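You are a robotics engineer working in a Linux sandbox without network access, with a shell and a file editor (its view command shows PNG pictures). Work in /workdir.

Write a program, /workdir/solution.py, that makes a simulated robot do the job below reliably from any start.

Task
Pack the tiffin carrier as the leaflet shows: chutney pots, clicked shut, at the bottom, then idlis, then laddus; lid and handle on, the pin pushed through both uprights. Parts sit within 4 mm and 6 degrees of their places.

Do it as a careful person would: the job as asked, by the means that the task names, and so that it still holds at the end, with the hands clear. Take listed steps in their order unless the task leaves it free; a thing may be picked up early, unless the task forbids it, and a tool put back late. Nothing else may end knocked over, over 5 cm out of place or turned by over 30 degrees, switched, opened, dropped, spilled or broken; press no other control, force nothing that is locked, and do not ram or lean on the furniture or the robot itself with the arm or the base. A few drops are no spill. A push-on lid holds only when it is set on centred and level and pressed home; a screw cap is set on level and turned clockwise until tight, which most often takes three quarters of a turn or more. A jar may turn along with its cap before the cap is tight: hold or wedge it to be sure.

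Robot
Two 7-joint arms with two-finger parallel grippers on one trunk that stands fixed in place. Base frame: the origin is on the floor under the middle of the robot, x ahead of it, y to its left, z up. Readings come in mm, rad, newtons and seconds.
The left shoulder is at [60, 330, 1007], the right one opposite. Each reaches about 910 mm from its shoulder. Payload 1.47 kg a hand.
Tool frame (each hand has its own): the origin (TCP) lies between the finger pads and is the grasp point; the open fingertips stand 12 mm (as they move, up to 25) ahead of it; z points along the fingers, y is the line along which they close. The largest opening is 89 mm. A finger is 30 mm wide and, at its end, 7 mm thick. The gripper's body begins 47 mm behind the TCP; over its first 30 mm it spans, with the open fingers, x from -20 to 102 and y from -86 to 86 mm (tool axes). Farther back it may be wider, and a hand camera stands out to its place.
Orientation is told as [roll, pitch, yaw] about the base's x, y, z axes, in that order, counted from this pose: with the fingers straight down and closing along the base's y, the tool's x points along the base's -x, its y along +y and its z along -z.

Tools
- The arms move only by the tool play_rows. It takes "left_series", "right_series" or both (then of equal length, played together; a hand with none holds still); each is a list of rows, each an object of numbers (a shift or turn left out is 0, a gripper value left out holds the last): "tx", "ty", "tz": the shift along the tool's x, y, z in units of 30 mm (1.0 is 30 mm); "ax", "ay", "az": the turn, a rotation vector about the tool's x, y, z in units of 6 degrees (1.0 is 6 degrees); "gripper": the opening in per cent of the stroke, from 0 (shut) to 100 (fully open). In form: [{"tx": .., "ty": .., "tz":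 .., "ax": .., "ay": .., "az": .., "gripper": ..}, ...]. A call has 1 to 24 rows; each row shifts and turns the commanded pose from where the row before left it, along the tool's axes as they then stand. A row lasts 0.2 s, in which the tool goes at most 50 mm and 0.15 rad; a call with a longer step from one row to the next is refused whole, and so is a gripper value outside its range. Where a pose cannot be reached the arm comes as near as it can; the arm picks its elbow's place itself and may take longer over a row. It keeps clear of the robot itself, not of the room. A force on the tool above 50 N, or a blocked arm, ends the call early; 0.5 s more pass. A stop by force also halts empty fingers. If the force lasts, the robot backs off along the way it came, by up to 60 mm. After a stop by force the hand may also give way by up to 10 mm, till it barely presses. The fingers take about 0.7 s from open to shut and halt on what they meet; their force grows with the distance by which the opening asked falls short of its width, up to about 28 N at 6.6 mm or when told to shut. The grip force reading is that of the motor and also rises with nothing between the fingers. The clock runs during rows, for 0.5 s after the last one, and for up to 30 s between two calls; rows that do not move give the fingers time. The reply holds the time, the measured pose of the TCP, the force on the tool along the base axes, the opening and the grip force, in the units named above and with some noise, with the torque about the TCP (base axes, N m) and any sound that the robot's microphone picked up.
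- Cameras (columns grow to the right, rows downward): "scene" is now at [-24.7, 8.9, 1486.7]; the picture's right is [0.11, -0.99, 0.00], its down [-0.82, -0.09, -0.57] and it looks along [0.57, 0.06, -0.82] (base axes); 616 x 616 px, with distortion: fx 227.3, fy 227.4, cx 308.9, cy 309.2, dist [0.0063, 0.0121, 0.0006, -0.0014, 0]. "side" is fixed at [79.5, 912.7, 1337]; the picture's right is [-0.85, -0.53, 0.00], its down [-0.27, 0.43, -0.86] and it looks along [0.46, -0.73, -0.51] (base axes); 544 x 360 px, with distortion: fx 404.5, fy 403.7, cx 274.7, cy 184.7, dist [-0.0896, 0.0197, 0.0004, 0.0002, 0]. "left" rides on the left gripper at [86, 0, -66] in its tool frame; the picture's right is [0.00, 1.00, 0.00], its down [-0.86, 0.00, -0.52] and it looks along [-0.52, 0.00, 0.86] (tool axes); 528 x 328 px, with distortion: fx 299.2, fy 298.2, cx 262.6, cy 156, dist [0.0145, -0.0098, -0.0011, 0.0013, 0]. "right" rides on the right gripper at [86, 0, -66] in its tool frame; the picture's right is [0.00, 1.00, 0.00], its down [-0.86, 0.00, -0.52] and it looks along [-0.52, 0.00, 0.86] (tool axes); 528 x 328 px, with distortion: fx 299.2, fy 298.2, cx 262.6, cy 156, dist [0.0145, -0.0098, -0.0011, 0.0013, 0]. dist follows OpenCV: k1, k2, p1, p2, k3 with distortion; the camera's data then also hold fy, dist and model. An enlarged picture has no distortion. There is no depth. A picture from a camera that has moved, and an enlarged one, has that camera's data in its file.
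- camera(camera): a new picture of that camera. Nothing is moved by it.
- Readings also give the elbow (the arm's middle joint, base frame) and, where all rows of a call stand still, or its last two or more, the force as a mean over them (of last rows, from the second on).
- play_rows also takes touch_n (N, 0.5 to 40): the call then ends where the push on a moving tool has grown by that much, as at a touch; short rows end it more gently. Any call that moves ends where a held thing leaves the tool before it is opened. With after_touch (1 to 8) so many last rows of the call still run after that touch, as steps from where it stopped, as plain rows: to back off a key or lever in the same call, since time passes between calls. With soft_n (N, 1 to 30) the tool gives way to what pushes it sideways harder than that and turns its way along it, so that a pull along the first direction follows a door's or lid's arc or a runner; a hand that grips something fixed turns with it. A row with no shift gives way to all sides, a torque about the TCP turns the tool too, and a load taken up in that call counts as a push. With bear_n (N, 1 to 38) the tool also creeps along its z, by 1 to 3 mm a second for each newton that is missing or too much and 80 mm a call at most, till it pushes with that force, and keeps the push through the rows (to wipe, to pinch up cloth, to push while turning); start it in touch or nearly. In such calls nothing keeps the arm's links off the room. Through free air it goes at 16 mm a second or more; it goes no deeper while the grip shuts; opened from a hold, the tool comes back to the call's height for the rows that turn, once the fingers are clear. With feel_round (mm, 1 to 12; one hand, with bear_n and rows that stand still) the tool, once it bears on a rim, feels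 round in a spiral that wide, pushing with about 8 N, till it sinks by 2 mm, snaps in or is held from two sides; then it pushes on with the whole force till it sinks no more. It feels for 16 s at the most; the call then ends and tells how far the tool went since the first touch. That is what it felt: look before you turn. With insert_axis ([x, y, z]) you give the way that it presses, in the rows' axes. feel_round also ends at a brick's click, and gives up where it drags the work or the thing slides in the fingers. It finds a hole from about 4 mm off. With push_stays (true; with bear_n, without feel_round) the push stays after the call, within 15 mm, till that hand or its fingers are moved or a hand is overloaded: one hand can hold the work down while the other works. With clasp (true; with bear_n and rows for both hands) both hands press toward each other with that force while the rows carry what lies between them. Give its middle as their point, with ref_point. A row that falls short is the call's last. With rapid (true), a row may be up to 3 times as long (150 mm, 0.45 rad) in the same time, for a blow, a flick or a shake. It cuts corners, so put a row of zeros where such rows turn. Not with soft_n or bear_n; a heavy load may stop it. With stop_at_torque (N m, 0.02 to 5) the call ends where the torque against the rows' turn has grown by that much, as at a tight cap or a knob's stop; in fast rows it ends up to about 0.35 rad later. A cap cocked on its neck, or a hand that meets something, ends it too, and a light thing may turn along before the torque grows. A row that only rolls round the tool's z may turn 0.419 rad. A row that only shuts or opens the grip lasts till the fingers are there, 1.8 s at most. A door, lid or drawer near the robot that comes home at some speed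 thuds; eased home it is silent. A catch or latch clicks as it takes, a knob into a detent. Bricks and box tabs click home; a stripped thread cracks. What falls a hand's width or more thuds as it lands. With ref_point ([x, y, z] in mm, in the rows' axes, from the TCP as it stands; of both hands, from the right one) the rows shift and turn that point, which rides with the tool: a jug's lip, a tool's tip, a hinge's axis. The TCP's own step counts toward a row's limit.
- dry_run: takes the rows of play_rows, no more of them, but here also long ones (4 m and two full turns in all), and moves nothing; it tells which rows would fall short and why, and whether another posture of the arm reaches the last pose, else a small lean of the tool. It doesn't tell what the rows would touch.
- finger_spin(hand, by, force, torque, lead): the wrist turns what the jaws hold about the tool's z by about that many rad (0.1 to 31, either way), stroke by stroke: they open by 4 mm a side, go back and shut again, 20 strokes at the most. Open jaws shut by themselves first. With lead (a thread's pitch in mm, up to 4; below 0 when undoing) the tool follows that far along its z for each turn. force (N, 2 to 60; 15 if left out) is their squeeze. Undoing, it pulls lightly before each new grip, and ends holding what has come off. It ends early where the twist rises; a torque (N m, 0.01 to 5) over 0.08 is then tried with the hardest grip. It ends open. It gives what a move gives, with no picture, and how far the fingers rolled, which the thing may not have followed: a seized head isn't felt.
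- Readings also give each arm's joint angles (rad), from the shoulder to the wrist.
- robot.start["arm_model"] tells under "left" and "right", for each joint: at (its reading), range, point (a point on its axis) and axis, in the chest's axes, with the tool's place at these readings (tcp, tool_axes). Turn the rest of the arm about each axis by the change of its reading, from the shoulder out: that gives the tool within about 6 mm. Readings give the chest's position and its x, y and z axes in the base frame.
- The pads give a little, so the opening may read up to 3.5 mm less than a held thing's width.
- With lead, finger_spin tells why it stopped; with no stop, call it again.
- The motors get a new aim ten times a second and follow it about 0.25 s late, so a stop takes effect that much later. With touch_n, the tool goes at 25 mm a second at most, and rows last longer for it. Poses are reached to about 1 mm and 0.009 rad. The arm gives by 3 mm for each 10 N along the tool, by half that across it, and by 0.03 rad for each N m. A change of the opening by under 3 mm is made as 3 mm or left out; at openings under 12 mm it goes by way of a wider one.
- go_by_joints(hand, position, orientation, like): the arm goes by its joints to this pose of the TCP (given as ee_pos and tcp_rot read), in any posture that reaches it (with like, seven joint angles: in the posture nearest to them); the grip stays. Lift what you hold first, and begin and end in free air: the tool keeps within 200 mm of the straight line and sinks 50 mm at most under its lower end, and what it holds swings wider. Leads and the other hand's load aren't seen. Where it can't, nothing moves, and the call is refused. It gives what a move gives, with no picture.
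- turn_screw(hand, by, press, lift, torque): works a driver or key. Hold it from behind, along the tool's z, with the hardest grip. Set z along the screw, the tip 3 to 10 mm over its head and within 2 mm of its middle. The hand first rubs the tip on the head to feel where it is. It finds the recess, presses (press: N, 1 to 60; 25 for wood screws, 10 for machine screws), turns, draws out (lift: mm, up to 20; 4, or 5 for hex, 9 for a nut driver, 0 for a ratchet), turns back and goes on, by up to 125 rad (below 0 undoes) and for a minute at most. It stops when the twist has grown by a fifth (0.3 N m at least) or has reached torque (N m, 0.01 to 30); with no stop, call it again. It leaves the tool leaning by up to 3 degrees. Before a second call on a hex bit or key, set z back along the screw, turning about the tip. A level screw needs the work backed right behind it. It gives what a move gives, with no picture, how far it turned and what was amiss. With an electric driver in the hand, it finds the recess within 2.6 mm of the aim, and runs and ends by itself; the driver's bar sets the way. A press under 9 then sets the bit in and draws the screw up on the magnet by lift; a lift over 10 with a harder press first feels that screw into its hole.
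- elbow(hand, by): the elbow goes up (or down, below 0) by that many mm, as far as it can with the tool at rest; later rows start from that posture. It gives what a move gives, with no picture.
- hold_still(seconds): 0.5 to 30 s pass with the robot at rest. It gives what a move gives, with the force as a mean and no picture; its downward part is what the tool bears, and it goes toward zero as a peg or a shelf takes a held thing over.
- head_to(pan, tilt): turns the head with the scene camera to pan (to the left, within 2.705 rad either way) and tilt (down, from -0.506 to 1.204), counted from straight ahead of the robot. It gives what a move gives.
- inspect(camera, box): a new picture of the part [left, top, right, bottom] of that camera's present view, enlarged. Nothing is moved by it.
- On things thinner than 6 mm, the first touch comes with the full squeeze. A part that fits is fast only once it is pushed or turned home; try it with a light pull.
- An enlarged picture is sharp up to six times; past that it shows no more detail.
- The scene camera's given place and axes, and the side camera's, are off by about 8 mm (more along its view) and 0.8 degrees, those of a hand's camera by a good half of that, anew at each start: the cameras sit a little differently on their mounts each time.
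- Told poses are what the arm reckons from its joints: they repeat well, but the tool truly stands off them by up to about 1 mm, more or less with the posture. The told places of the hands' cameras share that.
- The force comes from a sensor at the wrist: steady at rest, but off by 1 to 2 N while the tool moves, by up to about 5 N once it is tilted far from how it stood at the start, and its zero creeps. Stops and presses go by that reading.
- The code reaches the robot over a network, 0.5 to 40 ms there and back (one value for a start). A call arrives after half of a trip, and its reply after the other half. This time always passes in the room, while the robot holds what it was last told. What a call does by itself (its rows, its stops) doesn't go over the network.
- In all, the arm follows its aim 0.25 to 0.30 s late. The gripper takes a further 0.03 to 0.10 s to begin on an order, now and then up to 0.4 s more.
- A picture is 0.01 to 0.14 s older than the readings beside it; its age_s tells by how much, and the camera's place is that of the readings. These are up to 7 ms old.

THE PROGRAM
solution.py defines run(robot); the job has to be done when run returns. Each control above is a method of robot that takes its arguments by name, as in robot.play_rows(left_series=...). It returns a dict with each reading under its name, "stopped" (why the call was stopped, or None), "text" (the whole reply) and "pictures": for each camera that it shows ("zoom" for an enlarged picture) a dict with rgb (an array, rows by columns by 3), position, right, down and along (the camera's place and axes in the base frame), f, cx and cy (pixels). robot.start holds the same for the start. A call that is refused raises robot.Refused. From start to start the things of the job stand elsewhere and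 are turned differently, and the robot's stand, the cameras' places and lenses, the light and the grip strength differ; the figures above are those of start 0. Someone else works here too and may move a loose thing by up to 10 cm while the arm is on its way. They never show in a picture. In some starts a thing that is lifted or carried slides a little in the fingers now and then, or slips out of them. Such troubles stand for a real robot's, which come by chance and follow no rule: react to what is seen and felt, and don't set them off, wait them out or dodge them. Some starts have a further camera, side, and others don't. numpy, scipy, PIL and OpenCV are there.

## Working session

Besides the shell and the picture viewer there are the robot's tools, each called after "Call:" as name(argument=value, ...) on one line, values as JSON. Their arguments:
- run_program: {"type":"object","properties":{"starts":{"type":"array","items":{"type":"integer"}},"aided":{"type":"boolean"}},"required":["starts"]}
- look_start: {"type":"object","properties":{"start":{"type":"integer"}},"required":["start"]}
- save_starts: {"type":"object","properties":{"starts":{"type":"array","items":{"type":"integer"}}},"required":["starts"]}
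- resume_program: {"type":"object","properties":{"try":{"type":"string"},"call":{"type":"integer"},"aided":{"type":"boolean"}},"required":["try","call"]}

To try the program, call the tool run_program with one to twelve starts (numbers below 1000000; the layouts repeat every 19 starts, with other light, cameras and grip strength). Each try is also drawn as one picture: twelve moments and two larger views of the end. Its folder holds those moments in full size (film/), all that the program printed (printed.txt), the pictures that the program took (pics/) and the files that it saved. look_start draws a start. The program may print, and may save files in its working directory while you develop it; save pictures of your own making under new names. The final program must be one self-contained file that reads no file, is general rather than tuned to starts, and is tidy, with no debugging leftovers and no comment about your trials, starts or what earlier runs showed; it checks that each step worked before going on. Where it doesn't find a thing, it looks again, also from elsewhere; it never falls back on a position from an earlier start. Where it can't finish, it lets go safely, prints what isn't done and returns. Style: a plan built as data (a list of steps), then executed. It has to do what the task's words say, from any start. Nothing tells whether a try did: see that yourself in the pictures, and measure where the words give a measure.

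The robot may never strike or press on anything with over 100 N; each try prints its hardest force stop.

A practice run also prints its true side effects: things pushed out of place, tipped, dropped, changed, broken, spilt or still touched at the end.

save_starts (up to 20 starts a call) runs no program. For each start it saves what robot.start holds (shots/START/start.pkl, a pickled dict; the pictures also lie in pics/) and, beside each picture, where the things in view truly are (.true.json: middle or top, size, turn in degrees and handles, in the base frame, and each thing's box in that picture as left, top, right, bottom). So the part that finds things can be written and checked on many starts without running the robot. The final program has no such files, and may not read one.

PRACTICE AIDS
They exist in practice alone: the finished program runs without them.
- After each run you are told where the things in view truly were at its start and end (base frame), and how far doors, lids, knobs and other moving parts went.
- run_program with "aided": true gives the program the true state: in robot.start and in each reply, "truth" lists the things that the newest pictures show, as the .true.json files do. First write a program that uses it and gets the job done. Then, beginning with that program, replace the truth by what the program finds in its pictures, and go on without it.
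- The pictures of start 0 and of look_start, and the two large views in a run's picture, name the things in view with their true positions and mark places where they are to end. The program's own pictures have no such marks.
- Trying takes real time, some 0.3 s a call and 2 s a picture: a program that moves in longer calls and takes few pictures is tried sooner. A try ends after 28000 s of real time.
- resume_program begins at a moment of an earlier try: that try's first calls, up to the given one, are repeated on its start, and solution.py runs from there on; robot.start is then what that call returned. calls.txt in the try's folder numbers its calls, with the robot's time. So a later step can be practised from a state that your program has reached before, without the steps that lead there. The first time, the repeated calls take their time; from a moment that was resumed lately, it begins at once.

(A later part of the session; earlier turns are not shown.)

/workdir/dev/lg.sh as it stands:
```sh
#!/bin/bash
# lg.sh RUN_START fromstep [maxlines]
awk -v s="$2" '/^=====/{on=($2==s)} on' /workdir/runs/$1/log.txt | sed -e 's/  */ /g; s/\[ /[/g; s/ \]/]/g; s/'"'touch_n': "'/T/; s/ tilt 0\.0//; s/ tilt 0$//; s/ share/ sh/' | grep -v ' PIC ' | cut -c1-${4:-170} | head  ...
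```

Call:
run_program(starts=[86,87,88,89,90,91,93,94,97,98,99,100], aided=true)

```text
start 86: the program ran to its end; ended at 977 s after 627 calls; force stops 0; side effects: none; picture: runs/052_start86/film.png
truly, at the start (base frame, mm): tiffin carrier frame middle [687.0, 104.0, 830.0], turned 72.0 degrees; tiffin tin middle [665.0, 265.0, 764.0], turned 174.0 degrees; tiffin tin middle [679.0, 432.0, 764.0], turned -24.0 degrees; tiffin tin middle [478.0, 418.0, 764.0], turned 89.0 degrees; green chutney pot middle [535.0, 266.0, 755.0], turned 14.0 degrees; small idli middle [726.0, -93.0, 755.0], turned -81.0 degrees; boondi laddu middle [655.0, -110.0, 761.0], turned -81.0 degrees; green chutney pot middle [529.0, 188.0, 755.0], turned -85.0 degrees; small idli middle [738.0, -169.0, 755.0], turned -81.0 degrees; boondi laddu middle [666.0, -181.0, 761.0], turned -81.0 degrees; green chutney pot middle [519.0, 76.0, 755.0], turned -16.0 degrees; small idli middle [751.0, -245.0, 755.0], turned -81.0 degrees; boondi laddu middle [678.0, -252.0, 761.0], turned -81.0 degrees; tiffin lid middle [485.0, -50.0, 749.0], turned -90.0 degrees; tiffin handle middle [549.0, -199.0, 769.0], turned -73.0 degrees; tiffin locking pin middle [426.0, -251.0, 756.0], turned 178.0 degrees
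truly, at the end (base frame, mm): tiffin carrier frame middle [515.0, 106.0, 830.0], turned 90.0 degrees; tiffin tin middle [516.0, 106.0, 768.0], turned 90.0 degrees; tiffin tin middle [515.0, 107.0, 856.0], turned -90.0 degrees; tiffin tin middle [515.0, 107.0, 812.0], turned 89.0 degrees; green chutney pot middle [502.0, 80.0, 763.0], turned 80.0 degrees; small idli middle [545.0, 106.0, 803.0], turned -108.0 degrees; boondi laddu middle [541.0, 107.0, 854.0], turned 144.0 degrees; green chutney pot middle [502.0, 133.0, 763.0], turned -109.0 degrees; small idli middle [500.0, 133.0, 803.0], turned 48.0 degrees; boondi laddu middle [503.0, 128.0, 854.0], turned 84.0 degrees; green chutney pot middle [546.0, 107.0, 763.0], turned 50.0 degrees; small idli middle [501.0, 81.0, 803.0], turned -156.0 degrees; boondi laddu middle [501.0, 86.0, 854.0], turned -158.0 degrees; tiffin lid middle [515.0, 107.0, 884.0], turned 90.0 degrees; tiffin handle middle [516.0, 106.0, 923.0], turned 90.0 degrees; tiffin locking pin middle [515.0, 98.0, 901.0], turned 180.0 degrees
pack laddu 3: the laddu is not where it was
The carrier is packed.

start 87: the program ran to its end; ended at 956 s after 613 calls; force stops 0; side effects: none; picture: runs/052_start87/film.png
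truly, at the start (base frame, mm): tiffin carrier frame middle [739.0, 13.0, 830.0], turned 96.0 degrees; tiffin tin middle [698.0, 204.0, 764.0], turned -87.0 degrees; tiffin tin middle [716.0, 405.0, 764.0], turned -168.0 degrees; tiffin tin middle [524.0, 457.0, 764.0], turned -148.0 degrees; green chutney pot middle [569.0, 96.0, 755.0], turned 11.0 degrees; small idli middle [743.0, -163.0, 755.0], turned -105.0 degrees; boondi laddu middle [671.0, -150.0, 761.0], turned -105.0 degrees; green chutney pot middle [528.0, 170.0, 755.0], turned -105.0 degrees; small idli middle [724.0, -238.0, 755.0], turned -105.0 degrees; boondi laddu middle [653.0, -219.0, 761.0], turned -105.0 degrees; green chutney pot middle [500.0, 32.0, 755.0], turned -178.0 degrees; small idli middle [704.0, -312.0, 755.0], turned -105.0 degrees; boondi laddu middle [635.0, -289.0, 761.0], turned -105.0 degrees; tiffin lid middle [465.0, -98.0, 749.0], turned -14.0 degrees; tiffin handle middle [521.0, -308.0, 769.0], turned -56.0 degrees; tiffin locking pin middle [402.0, -286.0, 756.0], turned 179.0 degrees
truly, at the end (base frame, mm): tiffin carrier frame middle [595.0, -10.0, 830.0], turned 90.0 degrees; tiffin tin middle [596.0, -11.0, 768.0], turned -90.0 degrees; tiffin tin middle [595.0, -9.0, 812.0], turned 90.0 degrees; tiffin tin middle [595.0, -10.0, 856.0], turned 89.0 degrees; green chutney pot middle [626.0, -10.0, 763.0], turned 39.0 degrees; small idli middle [625.0, -10.0, 803.0], turned -108.0 degrees; boondi laddu middle [620.0, -10.0, 854.0], turned -73.0 degrees; green chutney pot middle [581.0, -35.0, 763.0], turned -31.0 degrees; small idli middle [580.0, 17.0, 803.0], turned 48.0 degrees; boondi laddu middle [583.0, 11.0, 854.0], turned -132.0 degrees; green chutney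 pot middle [581.0, 16.0, 763.0], turned 0.0 degrees; small idli middle [581.0, -34.0, 803.0], turned -156.0 degrees; boondi laddu middle [584.0, -31.0, 854.0], turned -12.0 degrees; tiffin lid middle [596.0, -10.0, 884.0], turned 166.0 degrees; tiffin handle middle [595.0, -10.0, 923.0], turned 90.0 degrees; tiffin locking pin middle [596.0, -18.0, 901.0], turned 179.0 degrees
pack pot 2: the pot is not where it was
The carrier is packed.

start 88: the program ran to its end; ended at 960 s after 625 calls; force stops 0; side effects: none; picture: runs/052_start88/film.png
truly, at the start (base frame, mm): tiffin carrier frame middle [630.0, 70.0, 830.0], turned -146.0 degrees; tiffin tin middle [567.0, 284.0, 764.0], turned -113.0 degrees; tiffin tin middle [584.0, 496.0, 764.0], turned 80.0 degrees; tiffin tin middle [394.0, 473.0, 764.0], turned -120.0 degrees; green chutney pot middle [351.0, 296.0, 755.0], turned 29.0 degrees; small idli middle [595.0, -68.0, 755.0], turned -90.0 degrees; boondi laddu middle [522.0, -73.0, 761.0], turned -90.0 degrees; green chutney pot middle [448.0, 187.0, 755.0], turned -177.0 degrees; small idli middle [595.0, -145.0, 755.0], turned -90.0 degrees; boondi laddu middle [522.0, -145.0, 761.0], turned -90.0 degrees; green chutney pot middle [385.0, 104.0, 755.0], turned -89.0 degrees; small idli middle [595.0, -222.0, 755.0], turned -90.0 degrees; boondi laddu middle [522.0, -217.0, 761.0], turned -90.0 degrees; tiffin lid middle [347.0, -30.0, 749.0], turned -9.0 degrees; tiffin handle middle [509.0, -365.0, 769.0], turned -45.0 degrees; tiffin locking pin middle [334.0, -216.0, 756.0], turned -154.0 degrees
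truly, at the end (base frame, mm): tiffin carrier frame middle [541.0, 67.0, 830.0], turned -90.0 degrees; tiffin tin middle [541.0, 66.0, 768.0], turned -90.0 degrees; tiffin tin middle [542.0, 67.0, 812.0], turned 90.0 degrees; tiffin tin middle [541.0, 66.0, 856.0], turned -89.0 degrees; green chutney pot middle [526.0, 40.0, 763.0], turned 88.0 degrees; small idli middle [572.0, 67.0, 803.0], turned 0.0 degrees; boondi laddu middle [565.0, 66.0, 854.0], turned -108.0 degrees; green chutney pot middle [571.0, 66.0, 763.0], turned -27.0 degrees; small idli middle [527.0, 93.0, 803.0], turned -168.0 degrees; boondi laddu middle [529.0, 88.0, 854.0], turned -153.0 degrees; green chutney pot middle [526.0, 91.0, 763.0], turned -119.0 degrees; small idli middle [527.0, 41.0, 803.0], turned -48.0 degrees; boondi laddu middle [528.0, 44.0, 854.0], turned -48.0 degrees; tiffin lid middle [541.0, 67.0, 884.0], turned -174.0 degrees; tiffin handle middle [542.0, 67.0, 923.0], turned 89.0 degrees; tiffin locking pin middle [541.0, 58.0, 901.0], turned 179.0 degrees
click on cap 3: the cap slid in the fingers
The carrier is packed.

start 89: the program ran to its end; ended at 1067 s after 676 calls; force stops 0; side effects: none; picture: runs/052_start89/film.png
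truly, at the start (base frame, mm): tiffin carrier frame middle [707.0, 138.0, 830.0], turned -126.0 degrees; tiffin tin middle [707.0, 322.0, 764.0], turned 85.0 degrees; tiffin tin middle [781.0, 550.0, 764.0], turned 24.0 degrees; tiffin tin middle [560.0, 529.0, 764.0], turned 9.0 degrees; green chutney pot middle [569.0, 280.0, 755.0], turned -150.0 degrees; small idli middle [725.0, -12.0, 755.0], turned -86.0 degrees; boondi laddu middle [653.0, -23.0, 761.0], turned -86.0 degrees; green chutney pot middle [559.0, 198.0, 755.0], turned 10.0 degrees; small idli middle [731.0, -89.0, 755.0], turned -86.0 degrees; boondi laddu middle [658.0, -94.0, 761.0], turned -86.0 degrees; green chutney pot middle [566.0, 127.0, 755.0], turned 162.0 degrees; small idli middle [737.0, -166.0, 755.0], turned -86.0 degrees; boondi laddu middle [664.0, -166.0, 761.0], turned -86.0 degrees; tiffin lid middle [504.0, 10.0, 749.0], turned -80.0 degrees; tiffin handle middle [641.0, -297.0, 769.0], turned 167.0 degrees; tiffin locking pin middle [488.0, -159.0, 756.0], turned 155.0 degrees
truly, at the end (base frame, mm): tiffin carrier frame middle [487.0, 161.0, 830.0], turned -90.0 degrees; tiffin tin middle [488.0, 160.0, 768.0], turned 90.0 degrees; tiffin tin middle [488.0, 160.0, 856.0], turned -90.0 degrees; tiffin tin middle [487.0, 160.0, 812.0], turned -91.0 degrees; green chutney pot middle [473.0, 136.0, 763.0], turned -81.0 degrees; small idli middle [473.0, 187.0, 803.0], turned 12.0 degrees; boondi laddu middle [512.0, 161.0, 854.0], turned -108.0 degrees; green chutney pot middle [473.0, 186.0, 763.0], turned -56.0 degrees; small idli middle [516.0, 159.0, 803.0], turned -109.0 degrees; boondi laddu middle [475.0, 182.0, 854.0], turned 84.0 degrees; green chutney pot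 middle [519.0, 161.0, 763.0], turned -173.0 degrees; small idli middle [473.0, 135.0, 803.0], turned 96.0 degrees; boondi laddu middle [475.0, 139.0, 854.0], turned -156.0 degrees; tiffin lid middle [488.0, 160.0, 884.0], turned -50.0 degrees; tiffin handle middle [487.0, 161.0, 923.0], turned -91.0 degrees; tiffin locking pin middle [487.0, 153.0, 901.0], turned 180.0 degrees
put tin 1 in the frame: the carrier is not where it was
pack pot 1: no hand can bring the pot to its place
The carrier is packed.

start 90: the program ran to its end; ended at 950 s after 612 calls; force stops 0; side effects: none; picture: runs/052_start90/film.png
truly, at the start (base frame, mm): tiffin carrier frame middle [576.0, 129.0, 830.0], turned -75.0 degrees; tiffin tin middle [578.0, 343.0, 764.0], turned -99.0 degrees; tiffin tin middle [555.0, 596.0, 764.0], turned 164.0 degrees; tiffin tin middle [371.0, 509.0, 764.0], turned 28.0 degrees; green chutney pot middle [460.0, 331.0, 755.0], turned -88.0 degrees; small idli middle [609.0, -51.0, 755.0], turned -103.0 degrees; boondi laddu middle [537.0, -40.0, 761.0], turned -103.0 degrees; green chutney pot middle [422.0, 248.0, 755.0], turned -173.0 degrees; small idli middle [592.0, -126.0, 755.0], turned -103.0 degrees; boondi laddu middle [521.0, -110.0, 761.0], turned -103.0 degrees; green chutney pot middle [434.0, 144.0, 755.0], turned 99.0 degrees; small idli middle [575.0, -201.0, 755.0], turned -103.0 degrees; boondi laddu middle [505.0, -180.0, 761.0], turned -103.0 degrees; tiffin lid middle [372.0, -3.0, 749.0], turned -92.0 degrees; tiffin handle middle [533.0, -312.0, 769.0], turned 154.0 degrees; tiffin locking pin middle [341.0, -201.0, 756.0], turned -164.0 degrees
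truly, at the end (base frame, mm): tiffin carrier frame middle [532.0, 95.0, 830.0], turned -91.0 degrees; tiffin tin middle [532.0, 95.0, 768.0], turned -91.0 degrees; tiffin tin middle [532.0, 94.0, 856.0], turned 88.0 degrees; tiffin tin middle [532.0, 95.0, 812.0], turned -91.0 degrees; green chutney pot middle [517.0, 70.0, 763.0], turned -32.0 degrees; small idli middle [562.0, 95.0, 803.0], turned 179.0 degrees; boondi laddu middle [556.0, 94.0, 854.0], turned 107.0 degrees; green chutney pot middle [517.0, 121.0, 763.0], turned 139.0 degrees; small idli middle [518.0, 121.0, 803.0], turned -170.0 degrees; boondi laddu middle [521.0, 115.0, 854.0], turned -154.0 degrees; green chutney pot middle [562.0, 95.0, 763.0], turned 156.0 degrees; small idli middle [517.0, 70.0, 803.0], turned -49.0 degrees; boondi laddu middle [520.0, 75.0, 854.0], turned -49.0 degrees; tiffin lid middle [531.0, 95.0, 884.0], turned -49.0 degrees; tiffin handle middle [532.0, 96.0, 923.0], turned -91.0 degrees; tiffin locking pin middle [532.0, 88.0, 901.0], turned 178.0 degrees
pack idli 1: the idli is not seen to sit in its place
The carrier is packed.

start 91: the program ran to its end; ended at 982 s after 630 calls; force stops 0; side effects: none; picture: runs/052_start91/film.png
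truly, at the start (base frame, mm): tiffin carrier frame middle [614.0, -26.0, 830.0], turned 3.0 degrees; tiffin tin middle [583.0, 146.0, 764.0], turned -7.0 degrees; tiffin tin middle [666.0, 336.0, 764.0], turned -120.0 degrees; tiffin tin middle [331.0, 359.0, 764.0], turned -99.0 degrees; green chutney pot middle [444.0, 152.0, 755.0], turned 97.0 degrees; small idli middle [587.0, -161.0, 755.0], turned -95.0 degrees; boondi laddu middle [514.0, -160.0, 761.0], turned -95.0 degrees; green chutney pot middle [353.0, 81.0, 755.0], turned -100.0 degrees; small idli middle [581.0, -238.0, 755.0], turned -95.0 degrees; boondi laddu middle [508.0, -232.0, 761.0], turned -95.0 degrees; green chutney pot middle [446.0, -18.0, 755.0], turned -158.0 degrees; small idli middle [574.0, -315.0, 755.0], turned -95.0 degrees; boondi laddu middle [502.0, -304.0, 761.0], turned -95.0 degrees; tiffin lid middle [376.0, -138.0, 749.0], turned -80.0 degrees; tiffin handle middle [449.0, -468.0, 769.0], turned 167.0 degrees; tiffin locking pin middle [411.0, -326.0, 756.0], turned 160.0 degrees
truly, at the end (base frame, mm): tiffin carrier frame middle [585.0, -5.0, 830.0], turned 91.0 degrees; tiffin tin middle [586.0, -4.0, 768.0], turned 91.0 degrees; tiffin tin middle [586.0, -4.0, 812.0], turned -89.0 degrees; tiffin tin middle [585.0, -6.0, 856.0], turned 90.0 degrees; green chutney pot middle [571.0, 21.0, 763.0], turned 58.0 degrees; small idli middle [615.0, -4.0, 803.0], turned -71.0 degrees; boondi laddu middle [609.0, -6.0, 854.0], turned -71.0 degrees; green chutney pot middle [571.0, -30.0, 763.0], turned -93.0 degrees; small idli middle [571.0, 20.0, 803.0], turned -167.0 degrees; boondi laddu middle [573.0, 15.0, 854.0], turned -152.0 degrees; green chutney pot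 middle [615.0, -3.0, 763.0], turned 43.0 degrees; small idli middle [572.0, -31.0, 803.0], turned -47.0 degrees; boondi laddu middle [573.0, -27.0, 854.0], turned -11.0 degrees; tiffin lid middle [585.0, -5.0, 884.0], turned 116.0 degrees; tiffin handle middle [585.0, -5.0, 923.0], turned -89.0 degrees; tiffin locking pin middle [586.0, -14.0, 901.0], turned -180.0 degrees
The carrier is packed.

start 93: the program ran to its end; ended at 930 s after 605 calls; force stops 0; side effects: none; picture: runs/052_start93/film.png
truly, at the start (base frame, mm): tiffin carrier frame middle [584.0, 37.0, 830.0], turned -158.0 degrees; tiffin tin middle [621.0, 204.0, 764.0], turned -1.0 degrees; tiffin tin middle [682.0, 435.0, 764.0], turned -11.0 degrees; tiffin tin middle [396.0, 383.0, 764.0], turned -29.0 degrees; green chutney pot middle [424.0, 234.0, 755.0], turned -145.0 degrees; small idli middle [601.0, -129.0, 755.0], turned -66.0 degrees; boondi laddu middle [536.0, -162.0, 761.0], turned -66.0 degrees; green chutney pot middle [365.0, 121.0, 755.0], turned -75.0 degrees; small idli middle [632.0, -199.0, 755.0], turned -66.0 degrees; boondi laddu middle [565.0, -228.0, 761.0], turned -66.0 degrees; green chutney pot middle [380.0, 45.0, 755.0], turned -84.0 degrees; small idli middle [663.0, -270.0, 755.0], turned -66.0 degrees; boondi laddu middle [594.0, -294.0, 761.0], turned -66.0 degrees; tiffin lid middle [362.0, -75.0, 749.0], turned -100.0 degrees; tiffin handle middle [282.0, -265.0, 769.0], turned 85.0 degrees; tiffin locking pin middle [420.0, -316.0, 756.0], turned 165.0 degrees
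truly, at the end (base frame, mm): tiffin carrier frame middle [583.0, 36.0, 830.0], turned -90.0 degrees; tiffin tin middle [583.0, 36.0, 768.0], turned -91.0 degrees; tiffin tin middle [583.0, 36.0, 856.0], turned -91.0 degrees; tiffin tin middle [584.0, 37.0, 812.0], turned 90.0 degrees; green chutney pot middle [569.0, 9.0, 763.0], turned -64.0 degrees; small idli middle [614.0, 36.0, 803.0], turned -72.0 degrees; boondi laddu middle [606.0, 37.0, 854.0], turned -73.0 degrees; green chutney pot middle [569.0, 62.0, 763.0], turned -99.0 degrees; small idli middle [569.0, 63.0, 803.0], turned -169.0 degrees; boondi laddu middle [571.0, 57.0, 854.0], turned -133.0 degrees; green chutney pot middle [613.0, 35.0, 763.0], turned -169.0 degrees; small idli middle [569.0, 12.0, 803.0], turned 95.0 degrees; boondi laddu middle [570.0, 16.0, 854.0], turned -13.0 degrees; tiffin lid middle [583.0, 35.0, 884.0], turned 95.0 degrees; tiffin handle middle [582.0, 36.0, 923.0], turned -90.0 degrees; tiffin locking pin middle [582.0, 27.0, 901.0], turned 179.0 degrees
The carrier is packed.

start 94: the program ran to its end; ended at 1398 s after 883 calls; force stops 0; side effects: none; picture: runs/052_start94/film.png
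truly, at the start (base frame, mm): tiffin carrier frame middle [518.0, 61.0, 830.0], turned -96.0 degrees; tiffin tin middle [571.0, 278.0, 764.0], turned -42.0 degrees; tiffin tin middle [594.0, 496.0, 764.0], turned -110.0 degrees; tiffin tin middle [373.0, 439.0, 764.0], turned 79.0 degrees; green chutney pot middle [427.0, 320.0, 755.0], turned -176.0 degrees; small idli middle [632.0, -108.0, 755.0], turned -113.0 degrees; boondi laddu middle [562.0, -85.0, 761.0], turned -113.0 degrees; green chutney pot middle [441.0, 204.0, 755.0], turned -95.0 degrees; small idli middle [602.0, -179.0, 755.0], turned -113.0 degrees; boondi laddu middle [535.0, -151.0, 761.0], turned -113.0 degrees; green chutney pot middle [402.0, 108.0, 755.0], turned -117.0 degrees; small idli middle [572.0, -250.0, 755.0], turned -113.0 degrees; boondi laddu middle [507.0, -218.0, 761.0], turned -113.0 degrees; tiffin lid middle [346.0, -31.0, 749.0], turned 91.0 degrees; tiffin handle middle [398.0, -286.0, 769.0], turned 82.0 degrees; tiffin locking pin middle [327.0, -232.0, 756.0], turned 177.0 degrees
truly, at the end (base frame, mm): tiffin carrier frame middle [545.0, 61.0, 830.0], turned -89.0 degrees; tiffin tin middle [545.0, 60.0, 768.0], turned 91.0 degrees; tiffin tin middle [545.0, 60.0, 856.0], turned -89.0 degrees; tiffin tin middle [546.0, 61.0, 812.0], turned 91.0 degrees; green chutney pot middle [531.0, 34.0, 763.0], turned -108.0 degrees; small idli middle [576.0, 61.0, 803.0], turned 180.0 degrees; boondi laddu middle [569.0, 60.0, 854.0], turned 108.0 degrees; green chutney pot middle [574.0, 61.0, 763.0], turned 153.0 degrees; small idli middle [531.0, 85.0, 803.0], turned -167.0 degrees; boondi laddu middle [532.0, 82.0, 854.0], turned -152.0 degrees; green chutney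 pot middle [530.0, 86.0, 763.0], turned -139.0 degrees; small idli middle [532.0, 36.0, 803.0], turned -48.0 degrees; boondi laddu middle [533.0, 40.0, 854.0], turned -48.0 degrees; tiffin lid middle [544.0, 60.0, 884.0], turned -102.0 degrees; tiffin handle middle [369.0, -281.0, 752.0], turned 80.0 degrees; tiffin locking pin middle [303.0, -228.0, 756.0], turned -19.0 degrees
put tin 1 in the frame: the carrier is not where it was
put tin 2 in the frame: the left hand was stopped on its way: stopped in row 10 (left hand): the held thing left the tool; the commanded pose is now the measured one
put the handle on: the handle does not go down into its place
put the handle on: the right hand was stopped on its way: stopped in row 5 (right hand): the held thing left the tool; the commanded pose is now the measured one
put the handle on: the handle is not where it was
put the handle on: no handle was found
put the handle on: the handle is not where it was
put the handle on: the handle is not where it was
put the handle on: the handle is not where it was
put the handle on: the handle is not where it was
Not done: put the handle on; push the pin through; clear the hands

start 97: the program ran to its end; ended at 1104 s after 682 calls; force stops 0; side effects: none; picture: runs/052_start97/film.png
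truly, at the start (base frame, mm): tiffin carrier frame middle [706.0, 133.0, 830.0], turned 157.0 degrees; tiffin tin middle [684.0, 308.0, 764.0], turned -78.0 degrees; tiffin tin middle [657.0, 524.0, 764.0], turned -130.0 degrees; tiffin tin middle [462.0, 561.0, 764.0], turned -30.0 degrees; green chutney pot middle [550.0, 340.0, 755.0], turned -113.0 degrees; small idli middle [714.0, -6.0, 755.0], turned -88.0 degrees; boondi laddu middle [641.0, -14.0, 761.0], turned -88.0 degrees; green chutney pot middle [502.0, 258.0, 755.0], turned -58.0 degrees; small idli middle [717.0, -83.0, 755.0], turned -88.0 degrees; boondi laddu middle [644.0, -86.0, 761.0], turned -88.0 degrees; green chutney pot middle [558.0, 184.0, 755.0], turned -8.0 degrees; small idli middle [720.0, -160.0, 755.0], turned -88.0 degrees; boondi laddu middle [647.0, -157.0, 761.0], turned -88.0 degrees; tiffin lid middle [498.0, 30.0, 749.0], turned -95.0 degrees; tiffin handle middle [651.0, -275.0, 769.0], turned -179.0 degrees; tiffin locking pin middle [504.0, -252.0, 756.0], turned 177.0 degrees
truly, at the end (base frame, mm): tiffin carrier frame middle [607.0, 103.0, 830.0], turned 89.0 degrees; tiffin tin middle [608.0, 101.0, 768.0], turned -90.0 degrees; tiffin tin middle [608.0, 102.0, 812.0], turned -90.0 degrees; tiffin tin middle [607.0, 103.0, 856.0], turned 89.0 degrees; green chutney pot middle [594.0, 75.0, 763.0], turned -55.0 degrees; small idli middle [637.0, 102.0, 803.0], turned -73.0 degrees; boondi laddu middle [631.0, 102.0, 854.0], turned 0.0 degrees; green chutney pot middle [593.0, 127.0, 763.0], turned -104.0 degrees; small idli middle [593.0, 128.0, 803.0], turned 47.0 degrees; boondi laddu middle [595.0, 124.0, 854.0], turned 50.0 degrees; green chutney pot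 middle [639.0, 103.0, 763.0], turned 51.0 degrees; small idli middle [593.0, 77.0, 803.0], turned 95.0 degrees; boondi laddu middle [595.0, 82.0, 854.0], turned -157.0 degrees; tiffin lid middle [607.0, 102.0, 884.0], turned 100.0 degrees; tiffin handle middle [607.0, 102.0, 923.0], turned 90.0 degrees; tiffin locking pin middle [606.0, 94.0, 901.0], turned 179.0 degrees
pack laddu 2: the laddu is not where it was
The carrier is packed.

start 98: the program ran to its end; ended at 1031 s after 654 calls; force stops 0; side effects: none; picture: runs/052_start98/film.png
truly, at the start (base frame, mm): tiffin carrier frame middle [492.0, 125.0, 830.0], turned 2.0 degrees; tiffin tin middle [547.0, 267.0, 764.0], turned 176.0 degrees; tiffin tin middle [653.0, 436.0, 764.0], turned 179.0 degrees; tiffin tin middle [321.0, 561.0, 764.0], turned -38.0 degrees; green chutney pot middle [495.0, 396.0, 755.0], turned -41.0 degrees; small idli middle [622.0, -32.0, 755.0], turned -86.0 degrees; boondi laddu middle [549.0, -42.0, 761.0], turned -86.0 degrees; green chutney pot middle [424.0, 307.0, 755.0], turned -98.0 degrees; small idli middle [627.0, -109.0, 755.0], turned -86.0 degrees; boondi laddu middle [554.0, -114.0, 761.0], turned -86.0 degrees; green chutney pot middle [340.0, 186.0, 755.0], turned 51.0 degrees; small idli middle [632.0, -186.0, 755.0], turned -86.0 degrees; boondi laddu middle [559.0, -186.0, 761.0], turned -86.0 degrees; tiffin lid middle [349.0, 2.0, 749.0], turned -3.0 degrees; tiffin handle middle [507.0, -293.0, 769.0], turned 177.0 degrees; tiffin locking pin middle [246.0, -133.0, 756.0], turned 176.0 degrees
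truly, at the end (base frame, mm): tiffin carrier frame middle [493.0, 125.0, 830.0], turned 91.0 degrees; tiffin tin middle [493.0, 125.0, 768.0], turned 92.0 degrees; tiffin tin middle [494.0, 125.0, 812.0], turned -89.0 degrees; tiffin tin middle [493.0, 125.0, 856.0], turned -88.0 degrees; green chutney pot middle [479.0, 99.0, 763.0], turned 16.0 degrees; small idli middle [523.0, 126.0, 803.0], turned -71.0 degrees; boondi laddu middle [517.0, 126.0, 854.0], turned -71.0 degrees; green chutney pot middle [478.0, 151.0, 763.0], turned -149.0 degrees; small idli middle [478.0, 151.0, 803.0], turned -131.0 degrees; boondi laddu middle [480.0, 146.0, 854.0], turned -151.0 degrees; green chutney pot middle [523.0, 126.0, 763.0], turned -175.0 degrees; small idli middle [480.0, 100.0, 803.0], turned -118.0 degrees; boondi laddu middle [481.0, 104.0, 854.0], turned -10.0 degrees; tiffin lid middle [492.0, 125.0, 884.0], turned 43.0 degrees; tiffin handle middle [492.0, 126.0, 923.0], turned -89.0 degrees; tiffin locking pin middle [493.0, 118.0, 901.0], turned -179.0 degrees
pack pot 1: the left hand was stopped on its way: stopped in row 5 (left hand): the held thing left the tool; the commanded pose is now the measured one
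pack pot 2: the left hand was stopped on its way: stopped in row 4 (left hand): the held thing left the tool; the commanded pose is now the measured one
click on cap 1: the cap is not where it was
The carrier is packed.

start 99: the program ran to its end; ended at 959 s after 627 calls; force stops 0; side effects: none; picture: runs/052_start99/film.png
truly, at the start (base frame, mm): tiffin carrier frame middle [704.0, 22.0, 830.0], turned 153.0 degrees; tiffin tin middle [731.0, 223.0, 764.0], turned 93.0 degrees; tiffin tin middle [729.0, 453.0, 764.0], turned 3.0 degrees; tiffin tin middle [541.0, 356.0, 764.0], turned -155.0 degrees; green chutney pot middle [619.0, 231.0, 755.0], turned -86.0 degrees; small idli middle [718.0, -120.0, 755.0], turned -91.0 degrees; boondi laddu middle [645.0, -124.0, 761.0], turned -91.0 degrees; green chutney pot middle [572.0, 134.0, 755.0], turned -83.0 degrees; small idli middle [716.0, -197.0, 755.0], turned -91.0 degrees; boondi laddu middle [643.0, -196.0, 761.0], turned -91.0 degrees; green chutney pot middle [576.0, 48.0, 755.0], turned -84.0 degrees; small idli middle [715.0, -274.0, 755.0], turned -91.0 degrees; boondi laddu middle [642.0, -268.0, 761.0], turned -91.0 degrees; tiffin lid middle [473.0, -81.0, 749.0], turned -38.0 degrees; tiffin handle middle [640.0, -422.0, 769.0], turned 42.0 degrees; tiffin locking pin middle [495.0, -282.0, 756.0], turned -167.0 degrees
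truly, at the end (base frame, mm): tiffin carrier frame middle [568.0, 37.0, 830.0], turned 89.0 degrees; tiffin tin middle [568.0, 36.0, 768.0], turned 90.0 degrees; tiffin tin middle [568.0, 37.0, 856.0], turned -92.0 degrees; tiffin tin middle [569.0, 36.0, 812.0], turned 89.0 degrees; green chutney pot middle [554.0, 9.0, 763.0], turned -26.0 degrees; small idli middle [598.0, 35.0, 803.0], turned -110.0 degrees; boondi laddu middle [593.0, 36.0, 854.0], turned -2.0 degrees; green chutney pot middle [553.0, 62.0, 763.0], turned -52.0 degrees; small idli middle [554.0, 63.0, 803.0], turned 47.0 degrees; boondi laddu middle [556.0, 59.0, 854.0], turned -133.0 degrees; green chutney pot middle [597.0, 36.0, 763.0], turned -56.0 degrees; small idli middle [554.0, 11.0, 803.0], turned -158.0 degrees; boondi laddu middle [556.0, 16.0, 854.0], turned -49.0 degrees; tiffin lid middle [568.0, 37.0, 884.0], turned -53.0 degrees; tiffin handle middle [569.0, 37.0, 923.0], turned 89.0 degrees; tiffin locking pin middle [569.0, 30.0, 901.0], turned 179.0 degrees
The carrier is packed.

start 100: the program ran to its end; ended at 1125 s after 719 calls; force stops 0; side effects: none; picture: runs/052_start100/film.png
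truly, at the start (base frame, mm): tiffin carrier frame middle [625.0, 24.0, 830.0], turned -72.0 degrees; tiffin tin middle [587.0, 258.0, 764.0], turned -83.0 degrees; tiffin tin middle [604.0, 440.0, 764.0], turned -54.0 degrees; tiffin tin middle [420.0, 398.0, 764.0], turned -107.0 degrees; green chutney pot middle [478.0, 219.0, 755.0], turned -83.0 degrees; small idli middle [626.0, -140.0, 755.0], turned -72.0 degrees; boondi laddu middle [558.0, -167.0, 761.0], turned -72.0 degrees; green chutney pot middle [498.0, 117.0, 755.0], turned -34.0 degrees; small idli middle [650.0, -213.0, 755.0], turned -72.0 degrees; boondi laddu middle [581.0, -236.0, 761.0], turned -72.0 degrees; green chutney pot middle [444.0, 41.0, 755.0], turned -101.0 degrees; small idli middle [674.0, -286.0, 755.0], turned -72.0 degrees; boondi laddu middle [604.0, -304.0, 761.0], turned -72.0 degrees; tiffin lid middle [417.0, -88.0, 749.0], turned -11.0 degrees; tiffin handle middle [442.0, -288.0, 769.0], turned -99.0 degrees; tiffin locking pin middle [372.0, -271.0, 756.0], turned -179.0 degrees
truly, at the end (base frame, mm): tiffin carrier frame middle [585.0, 4.0, 830.0], turned -93.0 degrees; tiffin tin middle [584.0, 4.0, 768.0], turned 87.0 degrees; tiffin tin middle [585.0, 4.0, 856.0], turned 86.0 degrees; tiffin tin middle [585.0, 3.0, 812.0], turned 86.0 degrees; green chutney pot middle [567.0, -20.0, 763.0], turned -14.0 degrees; small idli middle [615.0, 2.0, 803.0], turned -74.0 degrees; boondi laddu middle [610.0, 3.0, 854.0], turned -74.0 degrees; green chutney pot middle [612.0, 2.0, 763.0], turned 110.0 degrees; small idli middle [571.0, 30.0, 803.0], turned -170.0 degrees; boondi laddu middle [574.0, 26.0, 854.0], turned -135.0 degrees; green chutney pot middle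 [571.0, 31.0, 763.0], turned -120.0 degrees; small idli middle [570.0, -20.0, 803.0], turned 94.0 degrees; boondi laddu middle [572.0, -16.0, 854.0], turned 58.0 degrees; tiffin lid middle [585.0, 5.0, 884.0], turned 16.0 degrees; tiffin handle middle [584.0, 4.0, 923.0], turned 87.0 degrees; tiffin locking pin middle [584.0, -5.0, 901.0], turned 177.0 degrees
put the handle on: the handle does not go down into its place
put the handle on: the right hand was stopped on its way: stopped in row 11 (right hand): the held thing left the tool; the commanded pose is now the measured one
put the handle on: the handle slid in the fingers
The carrier is packed.
```

```bash
cd /workdir; grep -c leant runs/052*/log.txt | tr '\n' ' '; echo; dev/lg.sh 052_start94 19 130 170 | grep -v ' hold ' | grep -v 'fit lid'
```

```text
runs/052_start100/log.txt:0 runs/052_start86/log.txt:0 runs/052_start87/log.txt:0 runs/052_start88/log.txt:0 runs/052_start89/log.txt:0 runs/052_start90/log.txt:0 runs/052_start91/log.txt:0 runs/052_start93/log.txt:0 runs/052_start94/log.txt:0 runs/052_start97/log.txt:0 runs/052_start98/log.txt:0 runs/052_start99/log.txt:0 
===== 19 put the handle on try 0 call 593 t 913.5 cpu 94
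 plan handle [397.6 -286. 740.] ('right', array([82.2, 0. , 0.]), array([-90.1, 0. , 0.]), np.float64(1.7)) 0.0 s
594 play l 14 t 917.0 [380.5 340.7 1200.] [120. 0.2 0.2] F [-0.3 -0.6 -0.5] w 88.8 0.0 E-6,282,1293 
595 play r 15 t 920.6 [541.8 62. 982.2] [-90. -0.3 0.1] F [-0.8 -0.3 0.2] w 60.3 0.0 E232,-231,1228 
596 play r 1 t 921.3 [543. 61. 982.1] [-90. 0.2 0.] F [-1. -0.2 -0.2] w 60.3 0.1 E232,-233,1229 
 fit upright [542.4 60.5 740.] yaw -90.3 d [0.2 -0.5 0.] sup 0.72 sh 1.00 ERR frame [-0.6 -0.5 -0.] -0
599 play r 24 t 927.9 [351.7 -153.3 957.3] [106.4 0.2 -0.2] F [-0.5 -0.1 -0.2] w 37.7 0.2 E-22,-336,1293 
600 play r 11 t 930.6 [397.8 -285.8 853.9] [82.4 0. 0.1] F [-1.2 0.1 0.2] w 37.7 0.1 E37,-323,1304 
 fit handle [397.6 -284.8 740.] yaw 81.8 d [-0. -0.3 0.] sup 0.63 sh 1.00 ERR handle [-0.4 1.2 -0.] -0
603 play r 10 {T4.0} t 935.0 [398.5 -285. 799.5] [81.9 0. 0.] F [-0.5 0.1 -0.2] w 37.7 0.0 E86,-323,1302 
 short -0.5
604 play r 2 t 936.3 [398.4 -285. 799.6] [81.9 0. 0.] F [-1.5 0.4 0.2] w 17.8 28.0 E85,-322,1303 
605 play r 5 t 937.9 [397.9 -285.1 854.2] [81.9 0. 0.1] F [-0.9 0.2 -1.7] w 17.8 27.7 E37,-323,1304 
606 play r 6 t 939.6 [398.1 -285.7 992.6] [81.9 0. 0.1] F [-0.6 -0.1 -2.] w 17.8 28.4 E-22,-323,1293 
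607 play r 24 t 945.0 [498.5 11.8 993.9] [-128.2 0.1 0.1] F [-0.6 -0.6 -1.8] w 17.8 27.5 E174,-265,1274 
608 play r 6 t 946.7 [543.2 60.5 992.6] [-90.4 0. 0.2] F [-0.8 -0.1 -1.8] w 17.8 28.3 E232,-233,1230 
 held handle moved [-0.6 0. -0.] turn [0. 0.1 0.2] sure 0.28 ERR handle [-1.6 0.6 3.1] 1 tilt 4 WAS handle [-1.6 0. 3.1] 0 tilt 4
 fit upright [542.6 60.6 740.] yaw -90.3 d [0. 0. 0.] sup 0.35 sh 0.01 ERR frame [-0.4 -0.4 -0.] -0
613 play r 12 {T4.0} t 950.7 [541.9 61.3 975.8] [-90.4 0. 0.] F [-2.2 -0.6 -1.3] w 17.8 27.5 E233,-234,1230 ['stopped in row 4 ']
 short 22.2
614 play r 1 t 951.5 [543.4 59.9 981.4] [-90.4 0.1 0.1] F [-0.5 -0.2 -2.3] w 17.8 28.2 E231,-233,1230 
615 play r 1 t 952.2 [542.2 58.9 981.8] [-90.4 0.1 0.1] F [-0.8 -0.3 -1.8] w 17.8 27.8 E230,-235,1231 
616 play r 11 {T4.0} t 953.5 [541.9 59.2 975.5] [-90.4 0.1 0.] F [-2.2 0. -0.4] w 17.8 27.6 E232,-235,1230 ['stopped in row 3 ']
 short 21.9
617 play r 1 t 954.2 [542. 59.1 981.1] [-90.4 0.1 0.1] F [-0.6 -0.1 -1.9] w 17.8 27.9 E231,-235,1231 
618 play r 1 t 955.0 [543.1 61.2 980.1] [-90.4 -0.5 -0.3] F [-0.6 -0.1 -2.] w 17.8 27.6 E235,-231,1226 
619 play r 11 {T4.0} t 956.2 [542.4 62. 974.4] [-90.1 -0.3 -0.6] F [-1.7 -0.5 -1.8] w 17.8 28.4 E235,-230,1226 ['stopped in row 3 ']
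 short 20.8
620 play r 1 t 957.0 [542.3 61.8 981.2] [-90.2 -0.3 -0.4] F [-0.7 0. -1.9] w 17.8 27.7 E234,-230,1226 
621 play r 1 t 957.7 [544.4 59. 981.1] [-90.2 -0.3 0.1] F [-0.7 -0.1 -1.8] w 17.8 28.2 E233,-233,1229 
622 play r 11 {T4.0} t 958.9 [543.3 60.3 976.1] [-90.1 -0.2 0.1] F [-1. -0.1 -2.1] w 17.8 27.7 E233,-233,1229 ['stopped in row 3 ']
 short 22.5
623 play r 1 t 959.7 [544.9 59.3 981.4] [-90.1 -0.2 0.2] F [-0.8 -0.1 -2.4] w 17.8 27.8 E233,-233,1229 
624 play r 1 t 960.4 [540.2 60.3 982.7] [-90.6 0.3 0.1] F [-0.7 -0.2 -1.8] w 17.8 28.3 E230,-235,1232 
625 play r 11 {T4.0} t 963.0 [541. 60.4 956.4] [-90.6 0.2 0.1] F [-0.5 0.2 -0.3] w 17.8 28.2 E233,-235,1230 ['stopped in row 9 ']
 short 2.8
626 play r 1 t 963.7 [540.6 61.2 962.3] [-90.6 0.3 0.2] F [-0.4 0. -2.3] w 17.8 27.9 E232,-235,1231 
627 play r 1 t 964.6 [541.9 60.5 992.6] [-90.1 -0.2 0.2] F [-0.7 -0.5 -2.1] w 17.8 28.3 E231,-232,1230 
 held handle moved [0.2 0.8 0.] turn [0. -0.7 -1.] sure 0.42 ERR handle [-0.3 0.2 2.8] -1 tilt 3 WAS handle [-1.1 0.4 2.8] -0 tilt 3
 fit upright [543.5 60.5 740.] yaw -90.3 d [0. 0.1 0.] sup 0.59 sh 0.02 ERR frame [-0.5 -0.5 -0.] -0
632 play r 1 t 967.7 [543.1 59.6 992.9] [-89.2 0.5 -0.1] F [-0.8 0. -2.1] w 17.8 27.5 E231,-234,1229 
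633 play r 12 {T4.0} t 970.4 [542.3 60. 956.1] [-89.4 0.4 -0.2] F [-1.6 0.1 -0.1] w 17.8 27.9 E234,-234,1228 ['stopped in row 9 ']
 short 2.5
634 play r 1 t 971.1 [542. 59.6 962.2] [-89.3 0.4 -0.1] F [-1.1 -0.2 -2.] w 17.8 27.7 E232,-236,1229 
635 play r 1 t 971.9 [542.1 58.7 962.2] [-89.4 1.1 0.] F [-2.7 1. -2.9] w 17.8 27.5 E232,-238,1232 
636 play r 8 {T4.0} t 973.5 [542.3 58.3 956.4] [-89.5 1. 0.2] F [-1.9 0.3 -0.7] w 17.8 27.3 E232,-238,1232 ['stopped in row 5 ']
 short 2.8
637 play r 1 t 974.2 [542.6 58.1 961.7] [-89.4 1.1 0.1] F [-2.3 1.5 -2.] w 17.8 27.8 E232,-238,1232 
638 play r 1 t 974.9 [543.4 58.9 961.7] [-89.1 0.4 -0.3] F [-3.5 -1.3 -1.6] w 17.8 27.5 E234,-235,1229 
639 play r 1 t 975.7 [543.3 60.8 962.6] [-89.1 0.2 0.] F [-2.8 -2.3 -1.4] w 17.8 27.6 E234,-234,1228 
640 play r 8 {T4.0} t 977.1 [543.4 61.1 956.6] [-89.3 0.3 0.2] F [-1.7 -2. -1.9] w 17.8 28.0 E234,-235,1229 ['stopped in row 5 ']
 short 3.0
641 play r 1 t 977.9 [542.7 61. 963.1] [-89.3 0.4 0.2] F [-0.7 -2.8 -2.4] w 17.8 27.8 E233,-235,1230 
642 play r 1 t 978.6 [543.6 60.8 963.2] [-89.3 0.7 0.1] F [-1.1 -1.7 -1.3] w 17.8 28.2 E234,-235,1230 
643 play r 8 {T4.0} t 980.3 [543.1 60.7 956.5] [-89.3 0.8 0.2] F [-0.7 -0.5 0.] w 17.8 27.5 E234,-236,1229 ['stopped in row 6 ']
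 short 3.0
644 play r 1 t 981.0 [543.4 60.5 961.9] [-89.3 0.9 0.1] F [-0.7 -0.4 -2.3] w 17.8 27.9 E233,-236,1230 
645 play r 1 t 981.9 [542. 59. 962.5] [-89.3 0.9 -0.2] F [-0.1 -0.4 -1.8] w 17.8 27.5 E233,-237,1231 
646 play r 8 {T4.0} t 983.5 [542. 59.5 956.4] [-89.3 0.8 -0.3] F [-0.6 0. 0.1] w 17.8 27.5 E234,-237,1230 ['stopped in row 5 ']
 short 2.8
647 play r 1 t 984.2 [541.8 59.6 961.9] [-89.3 0.9 -0.2] F [-0.5 -0.2 -1.9] w 17.8 27.5 E233,-237,1231 
!!! TROUBLE the handle does not go down into its place
===== 19 put the handle on try 1 call 647 t 984.2 cpu 95
648 play r 4 t 985.6 [541.2 59.3 1037.8] [-89.3 0.9 -0.3] F [-0.9 -0.1 -1.9] w 17.8 27.3 E230,-230,1228 
649 play r 24 t 991.0 [348.9 -150.1 1037.8] [106.7 0.7 -0.2] F [-0.6 -0.3 -2.2] w 17.8 28.0 E-36,-334,1287 
650 play r 13 t 994.1 [397.5 -284. 855.1] [82.6 0.6 -0.1] F [-1. -0.3 -2.] w 17.8 27.5 E36,-319,1304 
651 play r 12 {T4.0} t 997.5 [398.1 -284.2 804.1] [82.5 0.6 -0.1] F [-0.9 -0.3 -2.] w 17.8 27.7 E81,-320,1304 ['stopped in row 10 ']
 short 4.5
652 play r 2 t 998.6 [398.3 -284.1 804.1] [82.6 0.6 -0.1] F [-1.1 -0.2 -0.5] w 33.7 0.1 E81,-320,1304 
653 play r 5 t 1000.1 [397.2 -284.1 859.3] [82.5 0.6 -0.2] F [-0.6 -0.4 -0.8] w 33.7 0.1 E31,-320,1302 
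654 play r 5 t 1001.7 [397.6 -283.2 957.9] [82.5 0.6 -0.2] F [-0.7 -0.2 -0.6] w 33.7 0.0 E-15,-319,1293 
655 play r 16 t 1005.4 [380.9 -339.3 1200.7] [119.8 0. 0.2] F [-0.3 -0.3 -0.3] w 33.7 0.0 E-10,-339,1296 
 fit upright [544.5 60.1 740.] yaw -89.1 d [0.6 0.1 0.] sup 0.74 sh 0.33 ERR frame [-0.5 -0.9 -0.] -0
 plan handle [394. -284.9 740.] ('right', array([-97.4, 0. , 0.]), array([90.9, 0. , 0.]), np.float64(1.8)) 0.0 s
659 play r 15 t 1013.9 [543.8 60.8 980.6] [91.2 0.1 0.2] F [-0.3 -0.4 -0.4] w 59.6 0.1 E230,-229,1228 
660 play r 1 t 1014.7 [544.4 59.6 983.6] [90.7 0. -0.3] F [-0.7 -0.2 -0.6] w 59.6 0.0 E229,-229,1230 
 fit upright [544.4 61.1 740.] yaw -89.3 d [0.3 -0.2 0.] sup 0.54 sh 1.00 ERR frame [-0.6 0.1 -0.] -0
663 play r 24 t 1021.2 [376.9 -119.7 962.3] [-103.5 -0.1 0.2] F [-1. -0.1 -0.7] w 37.7 0.0 E13,-319,1301 
664 play r 5 t 1022.8 [346.8 -153.1 958.7] [-73.7 0. 0.2] F [-0.8 -0.5 0.] w 37.7 0.0 E-24,-343,1291 
665 play r 11 t 1025.5 [393.7 -284.8 855.5] [-97.4 -0.1 0.] F [-0.7 -0.3 -0.2] w 37.7 0.0 E33,-330,1302 
 fit handle [393.6 -285.1 740.] yaw 82.7 d [1.1 -0.3 0.] sup 0.71 sh 1.00 ERR handle [-0.4 -1.1 -0.] -0
668 play r 10 {T4.0} t 1029.9 [393.4 -284.7 800.1] [-97.4 -0.1 0.1] F [-0.8 -0.7 -0.1] w 37.7 0.2 E81,-324,1304 
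 short 0.1
669 play r 2 t 1031.2 [393.4 -284.7 800.3] [-97.4 -0.1 0.] F [-1.5 -1.9 3.2] w 17.8 28.2 E80,-325,1304 
670 play r 5 t 1032.8 [393.7 -285. 855.2] [-97.4 0. 0.1] F [-0.4 -0.2 -1.8] w 17.8 28.4 E33,-330,1303 
671 play r 6 t 1034.2 [392.9 -284.8 975.5] [-97.4 0. 0.3] F [-0.8 -0.1 -0.4] w 0.0 22.8 E-24,-332,1292 ['stopped in row 5 the held thing left the tool; the commanded ']
!!! TROUBLE the right hand was stopped on its way: stopped in row 5 (right hand): the held thing left the tool; the commanded pose is now the measured one
===== 19 put the handle on try 2 call 671 t 1034.2 cpu 100
672 play r 16 t 1037.9 [380.2 -341. 1200.8] [-120.2 0.1 0.1] F [-0.6 -0.4 -0.5] w 0.0 23.1 E-13,-329,1296 
 fit upright [544.6 60.1 740.] yaw -89.1 d [0.6 0.2 0.] sup 0.73 sh 0.33 ERR frame [-0.4 -0.9 -0.] -0
676 play l 12 t 1046.7 [588.8 105.8 1022.4] [100. 20.1 0.] F [-0.2 -0.8 -1.] w 88.8 0.1 E173,324,1282 
679 play l 9 t 1051.7 [641.3 354.3 1000.8] [119.8 -0.1 -0.1] F [-0.5 -0.6 -0.8] w 88.8 0.0 E213,357,1259 
682 play l 7 t 1055.9 [469.7 378.2 1000.4] [139.8 0.1 -0.1] F [-0.4 -0.2 -0.5] w 88.8 0.1 E52,310,1303 
685 play l 10 t 1061.7 [389.9 105.9 1021.8] [100.3 20.1 0.] F [-0.3 -0.5 -0.5] w 88.8 0.0 E-30,310,1290 
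688 play l 10 t 1066.4 [380.8 340.5 1200.5] [120. 0.1 -0.1] F [-0.1 -0.4 -0.3] w 88.8 0.0 E-11,305,1295 
689 play r 10 t 1069.1 [383.5 -85.5 1021.4] [-80. 19.9 0.] F [-1.3 -1.1 0.] w 88.8 0.1 E11,-338,1300 
692 play r 5 t 1073.3 [372.2 -142.5 1000.] [-88.1 0.2 0.1] F [-0.8 -0.7 -0.3] w 88.8 0.0 E-7,-332,1297 
693 play r 4 t 1074.7 [405.4 -211.5 999.8] [-99.9 -0.3 -0.1] F [-1. -0.6 -0.2] w 88.8 0.0 E0,-329,1298 
696 play r 11 t 1079.8 [509.3 -152.1 999.4] [-51. 0. -0.2] F [-0.8 -0.6 -0.3] w 88.8 0.0 E117,-309,1297 
697 play r 4 t 1081.3 [530.8 -224.5 999.3] [-59.9 -0.1 -0.1] F [-0.8 -0.4 -0.4] w 88.8 0.1 E118,-317,1298 
 plan handle [375.4 -270.5 740.] ('right', array([83.6, 0. , 10.]), array([-89.1, 0. , 10.]), np.float64(1.9)) 0.0 s
700 play r 12 t 1086.6 [542.7 60.8 990.] [-88.9 0. 9.8] F [-0.9 -0.6 -0.7] w 59.6 0.0 E195,-235,1254 
```

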